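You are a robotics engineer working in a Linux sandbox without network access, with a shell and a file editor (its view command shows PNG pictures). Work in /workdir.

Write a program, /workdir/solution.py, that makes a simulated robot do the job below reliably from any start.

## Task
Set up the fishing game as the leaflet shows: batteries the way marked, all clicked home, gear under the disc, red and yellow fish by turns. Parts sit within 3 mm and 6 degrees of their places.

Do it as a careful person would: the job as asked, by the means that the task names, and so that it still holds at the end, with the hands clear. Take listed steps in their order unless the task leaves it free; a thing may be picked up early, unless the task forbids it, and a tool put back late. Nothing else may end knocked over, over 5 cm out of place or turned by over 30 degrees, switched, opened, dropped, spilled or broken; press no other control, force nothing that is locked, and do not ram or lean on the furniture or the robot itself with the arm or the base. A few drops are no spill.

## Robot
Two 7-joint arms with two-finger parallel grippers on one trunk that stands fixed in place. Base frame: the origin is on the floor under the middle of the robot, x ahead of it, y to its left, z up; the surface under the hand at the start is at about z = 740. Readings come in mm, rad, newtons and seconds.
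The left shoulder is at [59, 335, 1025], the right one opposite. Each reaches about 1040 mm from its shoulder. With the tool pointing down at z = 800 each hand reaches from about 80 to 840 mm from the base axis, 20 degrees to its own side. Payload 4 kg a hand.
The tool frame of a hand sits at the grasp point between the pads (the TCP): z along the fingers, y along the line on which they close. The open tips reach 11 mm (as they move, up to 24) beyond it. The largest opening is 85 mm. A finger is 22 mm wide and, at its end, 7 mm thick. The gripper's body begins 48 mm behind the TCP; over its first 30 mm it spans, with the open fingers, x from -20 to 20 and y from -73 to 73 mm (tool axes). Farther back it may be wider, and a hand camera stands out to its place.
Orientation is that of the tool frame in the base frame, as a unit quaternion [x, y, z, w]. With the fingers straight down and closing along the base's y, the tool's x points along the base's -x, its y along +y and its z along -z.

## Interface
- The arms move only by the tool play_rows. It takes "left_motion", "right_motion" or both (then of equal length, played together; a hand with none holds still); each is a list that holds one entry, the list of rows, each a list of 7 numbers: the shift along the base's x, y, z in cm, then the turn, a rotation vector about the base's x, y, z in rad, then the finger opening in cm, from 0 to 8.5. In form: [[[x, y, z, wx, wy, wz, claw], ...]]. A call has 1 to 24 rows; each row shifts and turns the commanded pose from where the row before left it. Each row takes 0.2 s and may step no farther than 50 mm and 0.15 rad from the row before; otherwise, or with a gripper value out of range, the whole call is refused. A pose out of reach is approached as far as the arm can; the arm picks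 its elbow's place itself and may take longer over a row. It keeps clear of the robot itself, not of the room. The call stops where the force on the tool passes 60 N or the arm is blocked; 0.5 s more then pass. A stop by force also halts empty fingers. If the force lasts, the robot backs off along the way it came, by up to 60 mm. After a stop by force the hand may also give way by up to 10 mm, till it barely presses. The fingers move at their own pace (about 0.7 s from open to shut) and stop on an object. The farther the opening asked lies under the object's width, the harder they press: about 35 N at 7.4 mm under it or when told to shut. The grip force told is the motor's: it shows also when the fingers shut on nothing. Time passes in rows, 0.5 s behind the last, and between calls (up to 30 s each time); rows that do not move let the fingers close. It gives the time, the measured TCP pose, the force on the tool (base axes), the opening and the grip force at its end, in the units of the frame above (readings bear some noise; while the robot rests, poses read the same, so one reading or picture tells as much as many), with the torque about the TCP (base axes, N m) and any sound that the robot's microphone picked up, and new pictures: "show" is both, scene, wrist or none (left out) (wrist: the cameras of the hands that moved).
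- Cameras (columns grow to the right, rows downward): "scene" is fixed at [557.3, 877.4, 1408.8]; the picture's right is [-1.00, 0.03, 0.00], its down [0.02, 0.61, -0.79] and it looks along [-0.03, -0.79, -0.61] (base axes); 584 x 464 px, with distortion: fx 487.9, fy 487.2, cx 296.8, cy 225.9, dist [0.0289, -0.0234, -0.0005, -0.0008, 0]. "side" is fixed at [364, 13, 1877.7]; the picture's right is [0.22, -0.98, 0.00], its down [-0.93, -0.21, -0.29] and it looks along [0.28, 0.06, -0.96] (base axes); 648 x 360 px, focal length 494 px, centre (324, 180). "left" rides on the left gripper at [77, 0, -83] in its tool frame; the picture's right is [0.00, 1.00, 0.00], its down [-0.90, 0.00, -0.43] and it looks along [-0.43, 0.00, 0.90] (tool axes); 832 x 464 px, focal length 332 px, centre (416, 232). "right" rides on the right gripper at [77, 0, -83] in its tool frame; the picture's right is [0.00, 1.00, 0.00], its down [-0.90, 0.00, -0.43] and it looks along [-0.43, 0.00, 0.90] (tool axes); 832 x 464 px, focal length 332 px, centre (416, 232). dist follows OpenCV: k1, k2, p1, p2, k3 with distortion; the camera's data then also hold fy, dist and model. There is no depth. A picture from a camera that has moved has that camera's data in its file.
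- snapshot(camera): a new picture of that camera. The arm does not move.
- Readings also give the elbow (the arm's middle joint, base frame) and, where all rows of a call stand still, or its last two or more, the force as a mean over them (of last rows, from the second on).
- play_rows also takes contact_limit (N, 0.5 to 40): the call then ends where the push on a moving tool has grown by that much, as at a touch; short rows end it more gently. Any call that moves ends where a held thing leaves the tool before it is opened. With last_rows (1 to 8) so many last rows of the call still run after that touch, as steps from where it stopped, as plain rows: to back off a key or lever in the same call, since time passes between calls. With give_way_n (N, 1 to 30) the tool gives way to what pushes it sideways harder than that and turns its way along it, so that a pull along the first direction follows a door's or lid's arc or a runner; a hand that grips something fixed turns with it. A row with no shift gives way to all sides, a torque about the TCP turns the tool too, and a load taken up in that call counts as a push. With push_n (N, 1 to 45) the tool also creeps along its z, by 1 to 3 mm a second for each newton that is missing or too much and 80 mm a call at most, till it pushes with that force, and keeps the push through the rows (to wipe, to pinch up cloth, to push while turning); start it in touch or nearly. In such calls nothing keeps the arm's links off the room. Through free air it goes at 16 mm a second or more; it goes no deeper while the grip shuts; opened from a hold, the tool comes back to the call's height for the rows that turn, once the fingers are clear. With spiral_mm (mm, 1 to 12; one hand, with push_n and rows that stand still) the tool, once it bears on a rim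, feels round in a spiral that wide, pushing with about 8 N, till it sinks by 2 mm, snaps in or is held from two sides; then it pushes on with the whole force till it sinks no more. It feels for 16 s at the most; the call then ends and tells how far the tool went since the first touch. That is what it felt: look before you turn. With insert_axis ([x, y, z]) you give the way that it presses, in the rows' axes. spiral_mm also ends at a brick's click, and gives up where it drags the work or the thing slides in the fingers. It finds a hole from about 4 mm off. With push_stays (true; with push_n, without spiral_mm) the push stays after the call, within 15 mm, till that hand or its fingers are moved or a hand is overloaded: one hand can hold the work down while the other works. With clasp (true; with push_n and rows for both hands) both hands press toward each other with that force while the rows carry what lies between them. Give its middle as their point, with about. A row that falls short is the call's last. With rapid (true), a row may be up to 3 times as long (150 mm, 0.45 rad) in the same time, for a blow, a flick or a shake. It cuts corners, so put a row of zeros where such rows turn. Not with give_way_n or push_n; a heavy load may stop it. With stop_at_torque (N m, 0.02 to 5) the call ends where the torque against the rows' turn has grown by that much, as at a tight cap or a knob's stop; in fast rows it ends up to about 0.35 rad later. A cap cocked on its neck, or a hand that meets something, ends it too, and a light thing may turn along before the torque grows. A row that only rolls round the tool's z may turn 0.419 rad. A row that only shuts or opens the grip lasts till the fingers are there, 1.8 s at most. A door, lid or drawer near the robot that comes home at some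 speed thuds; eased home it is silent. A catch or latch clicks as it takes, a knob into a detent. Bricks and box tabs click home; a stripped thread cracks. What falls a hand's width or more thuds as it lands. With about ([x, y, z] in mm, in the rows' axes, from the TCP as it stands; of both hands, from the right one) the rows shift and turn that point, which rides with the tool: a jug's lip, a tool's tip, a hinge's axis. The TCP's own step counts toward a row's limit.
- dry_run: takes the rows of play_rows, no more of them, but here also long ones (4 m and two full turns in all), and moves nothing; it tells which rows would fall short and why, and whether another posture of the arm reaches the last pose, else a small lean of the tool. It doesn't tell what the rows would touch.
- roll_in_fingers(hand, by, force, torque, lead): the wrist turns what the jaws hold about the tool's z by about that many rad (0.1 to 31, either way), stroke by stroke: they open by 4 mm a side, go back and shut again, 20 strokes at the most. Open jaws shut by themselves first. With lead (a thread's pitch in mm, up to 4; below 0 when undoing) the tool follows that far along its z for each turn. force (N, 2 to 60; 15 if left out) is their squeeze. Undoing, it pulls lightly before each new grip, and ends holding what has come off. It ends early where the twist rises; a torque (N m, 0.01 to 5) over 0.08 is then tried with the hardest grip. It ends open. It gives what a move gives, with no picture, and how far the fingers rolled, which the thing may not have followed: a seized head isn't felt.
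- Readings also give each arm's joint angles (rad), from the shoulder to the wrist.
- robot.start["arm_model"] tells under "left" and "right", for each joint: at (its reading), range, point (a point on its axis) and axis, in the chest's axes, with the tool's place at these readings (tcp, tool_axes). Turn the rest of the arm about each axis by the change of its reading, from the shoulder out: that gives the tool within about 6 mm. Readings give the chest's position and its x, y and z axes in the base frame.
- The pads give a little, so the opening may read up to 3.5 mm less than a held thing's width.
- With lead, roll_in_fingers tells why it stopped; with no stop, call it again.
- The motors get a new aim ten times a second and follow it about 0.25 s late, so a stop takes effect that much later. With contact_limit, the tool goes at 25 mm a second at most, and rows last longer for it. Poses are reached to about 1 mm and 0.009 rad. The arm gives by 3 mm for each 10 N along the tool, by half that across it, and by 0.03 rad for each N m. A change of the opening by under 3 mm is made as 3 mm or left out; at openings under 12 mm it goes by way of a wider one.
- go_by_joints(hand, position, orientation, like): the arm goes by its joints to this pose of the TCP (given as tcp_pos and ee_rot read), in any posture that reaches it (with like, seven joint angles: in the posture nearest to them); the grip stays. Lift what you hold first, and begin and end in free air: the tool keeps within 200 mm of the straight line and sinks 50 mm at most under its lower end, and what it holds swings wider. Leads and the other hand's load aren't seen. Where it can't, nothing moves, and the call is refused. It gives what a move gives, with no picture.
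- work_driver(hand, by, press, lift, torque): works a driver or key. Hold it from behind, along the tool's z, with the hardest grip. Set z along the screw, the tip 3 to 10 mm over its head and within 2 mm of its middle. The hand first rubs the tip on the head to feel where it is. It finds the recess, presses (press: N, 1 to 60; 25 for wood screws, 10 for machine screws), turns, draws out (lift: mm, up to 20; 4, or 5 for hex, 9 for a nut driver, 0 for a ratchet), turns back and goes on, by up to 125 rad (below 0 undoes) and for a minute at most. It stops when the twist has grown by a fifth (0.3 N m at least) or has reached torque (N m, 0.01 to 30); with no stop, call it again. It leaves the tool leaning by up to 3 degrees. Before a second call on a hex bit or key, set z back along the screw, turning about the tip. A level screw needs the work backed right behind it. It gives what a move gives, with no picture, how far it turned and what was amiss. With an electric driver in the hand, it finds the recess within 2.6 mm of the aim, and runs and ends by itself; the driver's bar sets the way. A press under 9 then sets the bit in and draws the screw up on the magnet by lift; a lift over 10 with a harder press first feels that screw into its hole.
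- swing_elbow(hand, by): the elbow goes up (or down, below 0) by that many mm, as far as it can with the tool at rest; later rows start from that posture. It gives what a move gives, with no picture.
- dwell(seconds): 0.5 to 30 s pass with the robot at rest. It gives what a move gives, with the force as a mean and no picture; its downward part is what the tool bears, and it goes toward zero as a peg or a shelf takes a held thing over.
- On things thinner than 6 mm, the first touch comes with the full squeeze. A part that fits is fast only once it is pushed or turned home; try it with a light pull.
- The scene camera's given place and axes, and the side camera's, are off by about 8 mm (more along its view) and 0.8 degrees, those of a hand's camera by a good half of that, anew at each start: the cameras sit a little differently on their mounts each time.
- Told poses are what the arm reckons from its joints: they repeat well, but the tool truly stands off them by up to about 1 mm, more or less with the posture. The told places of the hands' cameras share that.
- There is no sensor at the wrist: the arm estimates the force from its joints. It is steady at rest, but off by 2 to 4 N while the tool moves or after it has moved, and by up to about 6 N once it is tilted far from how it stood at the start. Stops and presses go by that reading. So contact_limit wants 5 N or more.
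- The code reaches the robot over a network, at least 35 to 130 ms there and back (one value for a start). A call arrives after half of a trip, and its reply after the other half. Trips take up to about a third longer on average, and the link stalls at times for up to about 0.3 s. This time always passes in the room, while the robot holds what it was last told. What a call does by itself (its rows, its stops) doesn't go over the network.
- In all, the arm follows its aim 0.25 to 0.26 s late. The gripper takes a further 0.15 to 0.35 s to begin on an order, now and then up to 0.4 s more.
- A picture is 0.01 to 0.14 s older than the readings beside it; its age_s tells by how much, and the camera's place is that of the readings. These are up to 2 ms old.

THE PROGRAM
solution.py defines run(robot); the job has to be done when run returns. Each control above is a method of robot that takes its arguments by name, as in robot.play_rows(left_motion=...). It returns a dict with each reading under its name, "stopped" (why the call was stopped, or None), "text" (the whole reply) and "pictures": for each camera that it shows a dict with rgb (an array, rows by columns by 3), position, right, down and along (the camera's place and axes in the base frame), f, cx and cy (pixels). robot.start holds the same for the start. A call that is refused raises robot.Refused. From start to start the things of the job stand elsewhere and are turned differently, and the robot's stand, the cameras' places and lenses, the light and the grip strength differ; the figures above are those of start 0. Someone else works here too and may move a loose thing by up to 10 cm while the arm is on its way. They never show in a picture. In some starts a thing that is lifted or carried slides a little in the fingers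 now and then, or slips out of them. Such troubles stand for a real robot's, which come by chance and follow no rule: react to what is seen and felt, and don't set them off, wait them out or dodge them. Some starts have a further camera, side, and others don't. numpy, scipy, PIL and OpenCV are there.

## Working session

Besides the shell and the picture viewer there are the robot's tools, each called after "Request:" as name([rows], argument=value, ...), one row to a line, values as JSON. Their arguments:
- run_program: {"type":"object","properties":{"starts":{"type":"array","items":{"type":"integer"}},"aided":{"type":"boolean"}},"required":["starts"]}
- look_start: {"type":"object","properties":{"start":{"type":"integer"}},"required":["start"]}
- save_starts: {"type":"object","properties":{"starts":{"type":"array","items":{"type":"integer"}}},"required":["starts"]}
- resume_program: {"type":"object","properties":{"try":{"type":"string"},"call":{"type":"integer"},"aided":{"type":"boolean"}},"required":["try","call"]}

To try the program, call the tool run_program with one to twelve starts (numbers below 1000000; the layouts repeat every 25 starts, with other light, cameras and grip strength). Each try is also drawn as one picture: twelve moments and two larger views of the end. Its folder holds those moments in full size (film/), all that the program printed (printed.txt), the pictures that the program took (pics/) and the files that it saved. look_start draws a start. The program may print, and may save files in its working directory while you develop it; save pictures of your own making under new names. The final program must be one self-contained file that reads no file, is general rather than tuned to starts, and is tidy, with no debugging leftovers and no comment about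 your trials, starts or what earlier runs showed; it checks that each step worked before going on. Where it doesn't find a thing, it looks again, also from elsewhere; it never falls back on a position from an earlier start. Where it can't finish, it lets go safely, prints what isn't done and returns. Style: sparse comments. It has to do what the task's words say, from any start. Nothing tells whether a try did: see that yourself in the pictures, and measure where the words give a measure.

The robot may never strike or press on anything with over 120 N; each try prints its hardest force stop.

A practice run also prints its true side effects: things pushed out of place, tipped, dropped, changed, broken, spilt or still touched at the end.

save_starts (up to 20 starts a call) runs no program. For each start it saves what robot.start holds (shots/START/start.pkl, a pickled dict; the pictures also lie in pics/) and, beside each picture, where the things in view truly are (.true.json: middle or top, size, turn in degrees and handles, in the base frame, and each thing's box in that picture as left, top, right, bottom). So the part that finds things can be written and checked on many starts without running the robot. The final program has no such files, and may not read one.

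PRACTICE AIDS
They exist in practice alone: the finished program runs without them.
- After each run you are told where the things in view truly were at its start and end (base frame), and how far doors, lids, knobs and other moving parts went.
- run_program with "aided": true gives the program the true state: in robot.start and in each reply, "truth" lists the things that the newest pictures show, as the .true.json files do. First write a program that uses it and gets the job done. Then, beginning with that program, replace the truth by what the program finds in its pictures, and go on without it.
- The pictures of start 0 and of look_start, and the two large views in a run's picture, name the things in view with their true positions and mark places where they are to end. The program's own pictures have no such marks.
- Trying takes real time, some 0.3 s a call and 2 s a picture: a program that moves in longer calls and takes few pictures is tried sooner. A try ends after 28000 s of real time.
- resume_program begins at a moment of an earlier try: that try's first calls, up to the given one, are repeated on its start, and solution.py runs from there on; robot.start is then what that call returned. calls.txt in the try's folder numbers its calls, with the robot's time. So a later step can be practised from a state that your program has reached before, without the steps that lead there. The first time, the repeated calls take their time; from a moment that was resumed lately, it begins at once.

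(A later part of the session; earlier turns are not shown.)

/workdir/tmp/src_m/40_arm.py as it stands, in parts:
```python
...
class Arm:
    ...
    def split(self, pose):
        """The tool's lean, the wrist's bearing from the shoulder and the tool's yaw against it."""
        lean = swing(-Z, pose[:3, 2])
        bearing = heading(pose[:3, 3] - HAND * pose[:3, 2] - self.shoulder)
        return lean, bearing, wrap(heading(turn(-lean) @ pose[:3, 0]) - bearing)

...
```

View /workdir/tmp/a.png

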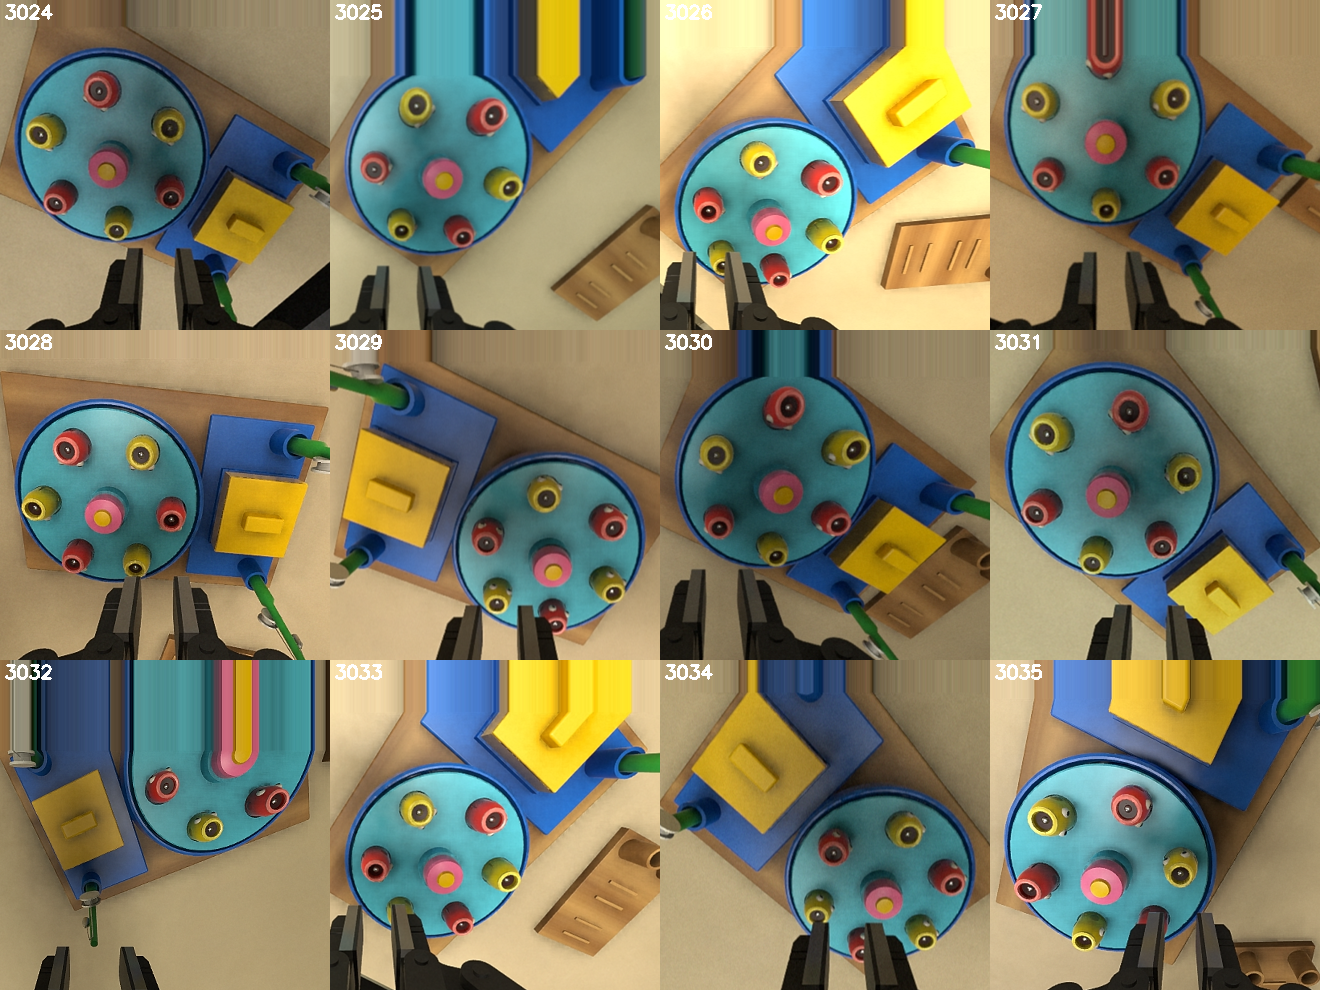

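```bash
cd /workdir && sed -n 1900,2142p solution.py
```

```text
        self.scene.due.add(thing.kind)
        self.first_hold = self.lost = None
        self.go(arm.aim, look=True)
        self.go(shifted(arm.aim, (62 if thing.kind is ROD else 36) * Z), step=9)

    # ---- putting

    def line_up(self, plan):
        """Brings the held part over its seat; gives the plan as the last close look has it."""
        seat, thing, arm = plan.seat, plan.thing, self.arm
        for _ in range(8):
            if seat.carrier:
                self.find(BASE)
            plan = self.planner.transfer(thing, [(0, seat)], self.scene.relief())
            if not plan.arm or self.scene.in_the_way(thing.kind, plan.goal):
                break
            hover = shifted(plan.goal @ inverse(thing.place), (seat.depth + 14) * Z)
            if not self.over(hover):
                self.travel(hover)
            elif abs(arm.aim[2, 3] - hover[2, 3]) > 8:
                self.come_down(hover)
            elif not seat.carrier or seat.carrier.view is self.view:
                return plan
            else:
                self.planner.failed.append((arm, hover))
        raise Trouble(f"the {seat.kind.name} cannot be lined up as it is held")

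    def put(self, plan):
        """Lowers the part into its seat and lets go; where it stands on a rim, tries again beside."""
        arm, seat, thing = self.arm, plan.seat, plan.thing
        for offset in OFFSETS if seat.carrier else OFFSETS[:1]:
            plan = self.line_up(plan)
            tool = plan.goal @ inverse(thing.place)
            tool = shifted(tool, turn(Z * heading(tool[:3, 0])) @ offset)
            entry = shifted(tool, (seat.depth + 4) * Z)
            self.go(shifted(tool, (arm.aim[2, 3] - tool[2, 3]) * Z), entry, step=8, rest=2)
            arm.aim = arm.pose
            arm.move(entry, entry, shifted(tool, (0 if seat.release else -4) * Z), step=2.5, rest=1, contact_limit=7)
            self.check_hold()
            short = arm.pose[2, 3] - tool[2, 3]
            if short < seat.play:
                break
            self.go(shifted(tool, (seat.depth + 14) * Z), step=8, look=True)
        else:
            self.planner.failed.append((arm, tool))
            raise Trouble(f"the {seat.kind.name} does not go in")
        if seat.carrier and seat.carrier.kind is DISC:
            self.true_up(seat.carrier)
        self.let_go()
        if seat.carrier:
            self.enter(seat, thing)
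        self.go(shifted(arm.aim, 15 * Z), step=5)
        self.go(shifted(arm.aim, (HOVER - 12) * Z), step=15, look=True)

    def true_up(self, disc):
        """Turns the disc back to its place by the fish that the hand holds in it, which has some play."""
        back = np.clip(-heading(disc.place[:, 0]), -14, 14)
        if abs(back) > 1:
            angles = [*spaced(0, back + 0.8 * np.sign(back), 2).repeat(2), back]
            self.go(*[turned_about(self.arm.aim, angle * Z, disc.middle) for angle in angles], rest=2)
            disc.place = disc.place @ flat(0, 0, 0, back)

    def enter(self, seat, thing):
        """Notes a part as being in its seat."""
        spin = wrap(heading((inverse(seat.pose) @ thing.pose)[:, 0]), thing.kind.period) if thing.kind.round else 0
        thing.attach(seat.carrier)
        thing.place = shifted(seat.place, seat.proud * Z) @ flat(0, 0, 0, spin)
        self.scene.seated.append(thing)
        seat.part = thing

    def let_go(self):
        self.scene.held.attach(None)
        self.scene.held = None
        self.arm.set_fingers(self.arm.width + (4 if self.arm.width > 13 else 10))

    def in_place(self, seat, lead=1):
        """Whether the part is in its seat; looks from other sides till the views that say so have this lead."""
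        votes = 0
        for _ in chain([self.view], self.look_around(seat.part.middle)):
            self.find(BASE)
            votes += {True: 1, None: 0, False: -1}[self.scene.sits(self.view, seat.part)]
            if votes >= lead:
                break
        return votes >= 0

    def press(self, seat, force):
        """Presses the part with shut fingers; tells whether it went down to its place."""
        relief = self.scene.relief(seat.part)
        arm, tool = self.planner.touching(top_of(seat.kind, seat.pose), heading(seat.carrier.pose[:, 0]), relief)
        if not arm:
            raise Trouble(f"no hand can press the {seat.kind.name}")
        arm.clicked = False
        down = self.touch(arm, tool, seat.part, force, seat.proud) < 2.5
        self.go(shifted(arm.aim, 20 * Z), step=10)
        if down:
            seat.part.place[2, 3] = seat.place[2, 3]
        arm.opening = 40
        self.go(shifted(arm.aim, (HOVER - 20) * Z), look=True)
        return down

    def send_home(self, seat):
        if seat.clicks:
            return self.press(seat, 22) and self.arm.clicked or self.press(seat, 32)
        if seat.kind is GEAR:
            return (not seat.part.fallen or self.press(seat, 8)) and tooth_offset(self.view, seat.pose) < 4.5
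        return True

    # ---- troubles

    def set_down(self):
        """Puts what the hand holds on the table or, failing that, on whatever is under it."""
        arm, thing, relief = self.arm, self.scene.held, self.scene.relief()
        spots = [(cost + 5 * rank, spot) for rank, rest in enumerate(thing.kind.rests)
                 for cost, spot in self.planner.spots(thing, rest, relief)]
        plan = self.planner.transfer(thing, spots, relief)
        with suppress(Trouble):
            if plan.arm:
                self.put(plan)
        if self.scene.held:
            arm.move(shifted(arm.aim, (TABLE - arm.aim[2, 3]) * Z), step=4, contact_limit=7)
            self.let_go()
            self.risk(thing)

    def recover(self, seat):
        """Frees the hand, and looks for a part that is not where it was thought to be."""
        if self.scene.held:
            self.set_down()
        self.travel(self.arm.eased(shifted(self.arm.aim, max(TABLE + 170 - self.arm.aim[2, 3], 0) * Z)), look=False)
        self.arm.opening = 70
        self.mend_posture()
        lost, self.lost = self.lost, None
        for thing in self.scene.things:
            thing.sights = []
        self.travel(self.arm.aim)
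        if not lost:
            return
        over_seat = self.scene.loose(BASE) and norm((lost.middle - apply(seat.pose, seat.kind.middle))[:2]) < 15
        if over_seat and lost.kind is not DISC:
            self.scene.things = [thing for thing in self.scene.things if thing in self.known] + [lost]
            self.enter(seat, lost)
            lost.fallen = True
        else:
            self.seek(lost.kind, lost.middle)

    def vacate(self, seat):
        """Counts the part in a seat as loose again."""
        part, seat.part, seat.home = seat.part, None, False
        self.scene.seated.remove(part)
        part.attach(None)
        return part

    def unseat(self, seat):
        """Gives up a part that does not sit as it should, and finds out how it lies."""
        part = self.vacate(seat)
        self.scene.things = [thing for thing in self.scene.things if thing is not part]
        print(f"The {part.kind.name} does not sit in its place.")
        self.seek(part.kind, part.middle)

    # ---- the steps

    def fill(self, seat):
        if not seat.part:
            plan = self.approach(seat)
            self.take(plan)
            self.put(plan)
            seat.home = bool(seat.part) and seat.clicks and self.arm.clicked
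        if seat.part and not seat.home:
            seat.home = self.in_place(seat, 2 if self.troubles else 1) and self.send_home(seat)
            seat.part.fallen = False
            if not seat.home:
                self.unseat(seat)
        return seat.home

    def fit_part(self, seat):
        upset, self.troubles = False, 0
        self.scene.due.add(seat.kind)
        for _ in range(16):
            try:
                if upset:
                    self.recover(seat)
                    upset = False
                if self.fill(seat):
                    return
            except Trouble as trouble:
                upset, self.troubles = True, self.troubles + 1
                print(f"Trying again: {trouble}.")
        raise Missing(f"the {seat.kind.name} could not be fitted")

    def lay_out(self):
        """The leaflet's steps, in its order."""
        base = self.scene.base
        for y, release in ((15, 9.3), (-15, 14)):
            place = flat(132, y, 32.8, self.read_mark(y)) @ frame((-0.7, 0, 0), ON_SIDE)
            self.seats.append(Seat(BATTERY, base, place, 8, clicks=True, release=release, proud=9))
        self.seats += [Seat(COVER, base, flat(132, 0, 28), 18, np.inf, clicks=True),
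                       Seat(GEAR, base, flat(58, 0, 20), 11, np.inf),
                       Seat(DISC, base, flat(0, 0, 23), 42, np.inf),
                       Seat(CAP, base, flat(0, 0, 64), 9, clicks=True),
                       *[Seat(RED_FISH, None, flat(*at, 12), 15, 0.8) for at in POCKETS[::2]],
                       *[Seat(YELLOW_FISH, None, flat(*at, 12), 15, 0.8) for at in POCKETS[1::2]],
                       *[Seat(ROD, base, flat(*at, 20), 30, 0.8) for at in SOCKETS]]

    def look_over(self):
        """Checks the parts that nothing holds fast. Setting a fish anew also trues up the disc."""
        for yaw in (90, 270):
            self.look_at(self.scene.base.middle[:2], yaw, 190)
            for seat in self.seats:
                if seat.kind in (*FISH, ROD) and seat.part and not self.in_place(seat):
                    self.unseat(seat)
        pockets = [seat for seat in self.seats if seat.kind in FISH]
        if all(seat.home for seat in pockets) and abs(heading(pockets[-1].carrier.place[:, 0])) > 2.4:
            self.vacate(pockets[-1])

    def assemble(self):
        self.survey()
        self.lay_out()
        for _ in range(3):
            for seat in self.seats:
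                if not seat.carrier:
                    seat.carrier, = [thing for thing in self.scene.seated if thing.kind is DISC]
                self.fit_part(seat)
            self.look_over()
            if all(seat.home for seat in self.seats):
                return
        raise Missing("some parts do not stay in their places")

    def stand_clear(self):
        for _ in range(3):
            with suppress(Trouble, Missing):
                if self.scene.held:
                    self.set_down()
                self.travel(self.arm.home, look=False)
                return


def run(robot):
    job = Job(robot)
    try:
        job.assemble()
    except Exception as problem:
        left = ", ".join(seat.kind.name for seat in job.seats if not seat.home) if job.seats else "all parts"
        print(f"Stopped: {problem}. Not fitted: {left or 'nothing, but the last check is not done'}.")
    job.stand_clear()
```

```bash
cd /workdir && for s in 3025 3026 3029 3032; do echo $s; ls runs/046_start$s/pics | grep png | sed 's/.png//;s/_left/L/;s/_right/R/' | tr '\n' ' '; echo; done
```

```text
3025
000L 000R 000_scene 000_side 005L 010R 018L 022L 027L 036R 041R 046R 049R 051R 054R 057R 061R 063R 069R 071R 076R 079R 080R 082R 085R 087R 090R 092R 098R 103R 115L 117L 124R 132L 139R 146L 148L 150L 153L 157L 159L 165L 171L 173L 175L 177L 180L 185L 190L 192L 194L 196L 198L 201L 203L 208L 211L 213L 215L 217L 219L 225L 230R 232R 235R 237R 241R 246R 249R 253R 257L 260L 262L 264L 266L 268L 274L 275L 277L 279L 281L 283L 285L 291L 294L 296L 298L 301L 303L 310L 313L 314L 316L 318L 320L 323L 328L 331L 333L 335L 339L 341L 346L 349L 351L 353L 357L 359L 364L 369R 371R 374R 378R 380R 381R 382R 383R 385R 386R 388R 389R 392R 394R 396R 401R 404R 409L 412L 414L 417L 422L 424L 430R 432R 434R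 436R 441R 443R 445R 447R 450R 451R 452R 
3026
000L 000R 000_scene 000_side 006L 011R 020L 024L 031L 040R 043R 050R 054R 056R 059R 062R 064R 067R 073R 078R 087R 089R 092R 094R 097R 102R 107R 110R 112R 114R 117R 123R 124R 129R 130R 132R 135R 137R 139R 141R 144R 149R 150R 153R 158R 162R 164R 167R 169R 172R 178R 182L 185L 187L 189L 191L 194L 199L 203R 205R 207R 209R 213R 218R 219R 223R 227L 229L 231L 233L 236L 238L 243L 251L 253L 255L 257L 260L 265L 267L 269L 272L 275L 277L 282L 286L 288L 290L 292L 294L 299L 302L 304L 306L 308L 310L 317L 324L 326L 328L 332L 334L 339L 343R 346R 348R 350R 352R 354R 359R 361R 364R 366R 369R 375R 381R 384R 387R 390R 391R 
3029
000L 000R 000_scene 000_side 005L 010R 018L 023L 028L 037R 040R 045R 050R 053R 056R 058R 061R 064R 070R 075R 079R 081R 084R 086R 089R 095R 100R 102R 105R 107R 111R 113R 119R 123R 126R 128R 130R 133R 135R 137R 143R 144R 147R 149R 151R 153R 159R 162R 164R 166R 168R 172R 177R 182L 184L 186L 189L 191L 193L 200L 202L 204L 207L 209L 211L 218L 222R 224R 227R 229R 231R 233R 239R 244L 246L 248L 251L 253L 255L 260L 264L 266L 268L 271L 273L 279L 282L 284L 286L 288L 290L 296L 301R 303R 305R 308R 310R 315R 321R 323R 325R 327R 332R 334R 340R 
3032
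000L 000R 000_scene 000_side 005L 010R 018L 022L 027L 036R 039R 044R 052L 055L 058L 060L 063L 065L 072L 077L 081R 083R 086R 088R 092R 095R 101R 107L 112L 113L 115L 118L 120L 122L 128L 133L 136R 139R 141R 143R 146R 148R 154R 158L 161L 163L 165L 167L 170L 175L 180R 182R 184R 187R 189R 194R 198L 200L 202L 205L 207L 209L 215L 216L 218L 220L 222L 224L 230L 232L 234L 237L 239L 241L 246L 247L 250L 252L 254L 256L 258L 264L 266L 268L 270L 273L 276L 282L 284L 286L 288L 291L 293L 298L 304R 306R 308R 311R 316R 320R 322R 324R 326R 328R 333R 336R 338R 342L 343L 345L 347L 348L 350L 
```

```bash
cd /workdir && cat > dev/pick.py <<'EOF'
# pick.py scale cols run:idx,idx ..
import sys,glob,cv2,numpy as np
s,n=float(sys.argv[1]),int(sys.argv[2]);ims=[]
for a in sys.argv[3:]:
    r,ii=a.split(':')
    for i in ii.split(','):
        f,=glob.glob(f'runs/*{r}/pics/{int(i):03d}_*.png')
        im=cv2.resize(cv2.imread(f)[:,150:682],None,fx=s,fy=s,interpolation=cv2.INTER_AREA)
        cv2.putText(im,f'{r}:{i}',(5,20),0,0.6,(255,0,255),2);ims.append(im)
while len(ims)%n: ims.append(ims[0]*0)
cv2.imwrite('tmp/a.png',np.vstack([np.hstack(ims[i:i+n]) for i in range(0,len(ims),n)]))
EOF
python3 dev/pick.py 0.72 4 3026:149,150,153,158,162,164,167,169,172,178 3025:185,190 3032:133,298 3029:100,102
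```

```text
(no output)
```

View /workdir/tmp/a.png

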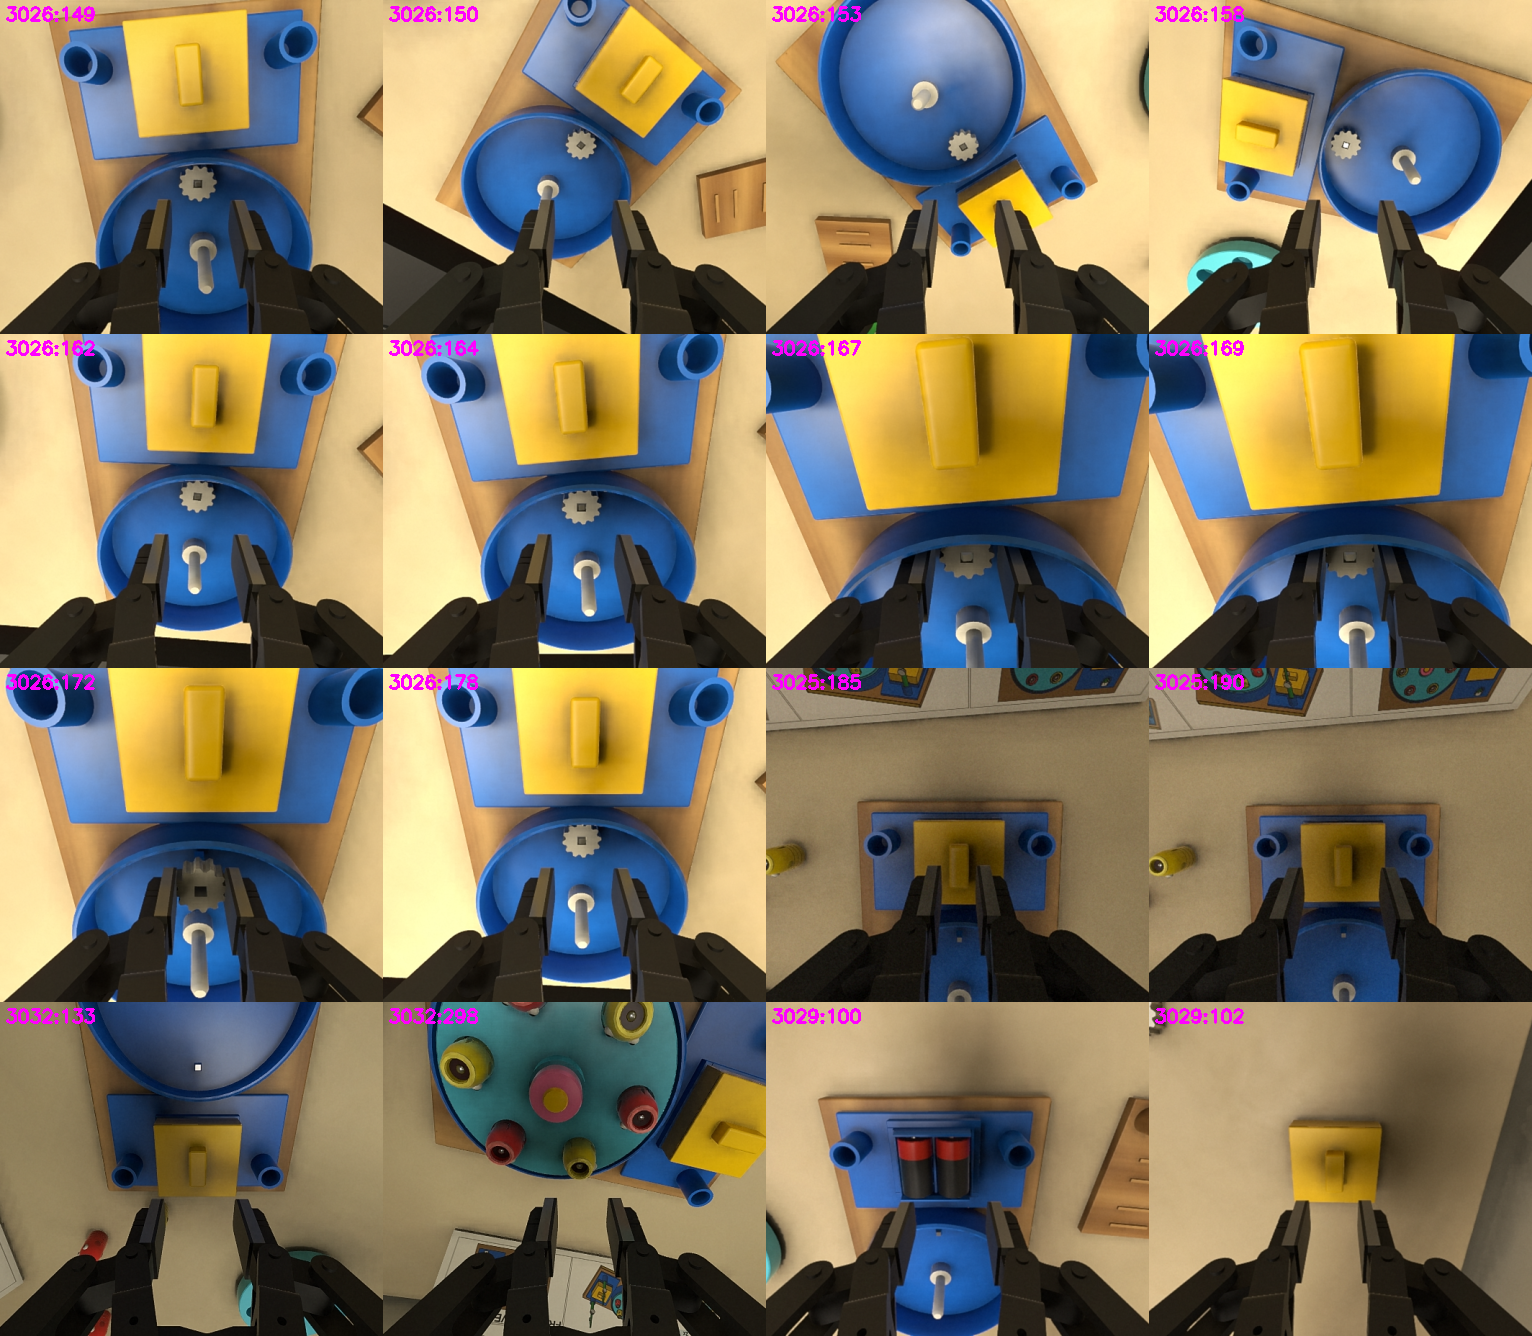

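```bash
cd /workdir && python3 dev/pick.py 0.8 3 3025:225 3032:154,293 3025:401,404,452; cat runs/046_start3032/printed.txt; cmp solution.py runs/046_start3035/solution.py && cmp solution.py runs/045_start3012/solution.py && echo same file; grep -nE "open\(|pickle|imwrite|imread|np\.load|np\.save|truth|dbg" solution.py; grep -n "^import\|^from" solution.py; grep -n "print(" solution.py; grep -n "#" solution.py | wc -l; grep -n "#" solution.py | cut -c1-150
```

```text
same file
2:from collections import namedtuple
3:from contextlib import suppress
4:from copy import copy
5:from dataclasses import dataclass, field
6:from functools import lru_cache
7:from itertools import chain, combinations, product
9:import cv2
10:import numpy as np
11:from scipy.ndimage import maximum_filter1d
12:from scipy.spatial import ConvexHull
13:from scipy.spatial.transform import Rotation
2055:        print(f"The {part.kind.name} does not sit in its place.")
2085:                print(f"Trying again: {trouble}.")
2141:        print(f"Stopped: {problem}. Not fitted: {left or 'nothing, but the last check is not done'}.")
16
19:# ---------------------------------------------------------------- geometry
130:# ---------------------------------------------------------------- shapes
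292:# ---------------------------------------------------------------- pictures
545:# ---------------------------------------------------------------- the things on the table
1126:# ---------------------------------------------------------------- arms
1282:# ---------------------------------------------------------------- planning
1579:# ---------------------------------------------------------------- the job
1597:    # ---- moving and looking
1652:        # The elbow wanders off as the tool turns, and faster if the tool leans.
1729:    # ---- first looks
1786:    # ---- taking
1808:            # It may turn between the pads once it is off the table.
1847:                # If no other way to take it turns up, the look just before the grip has to do.
1905:    # ---- putting
2007:    # ---- troubles
2058:    # ---- the steps
```

View /workdir/tmp/a.png

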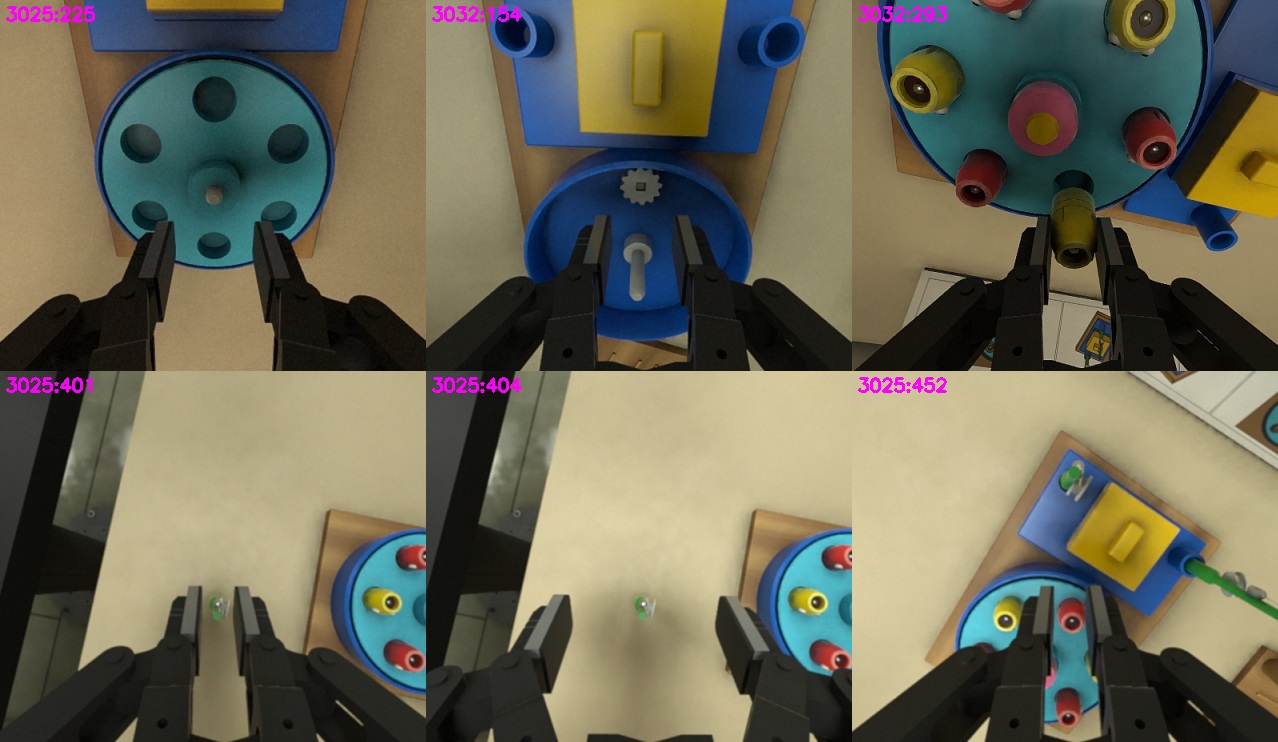

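```bash
cd /workdir && python3 dev/pick.py 1.1 2 3025:208,211
```

```text
(no output)
```

View /workdir/tmp/a.png

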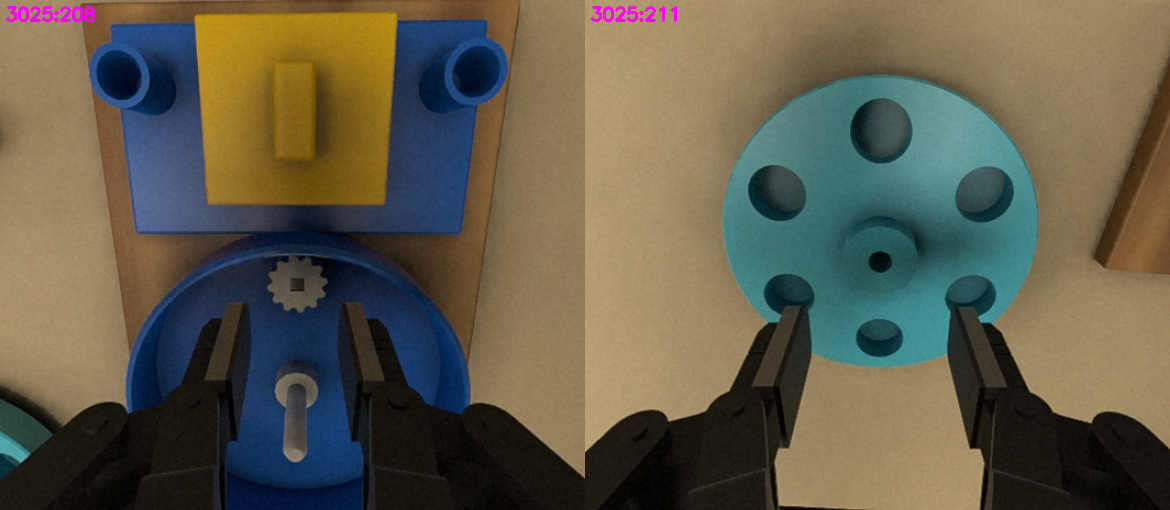

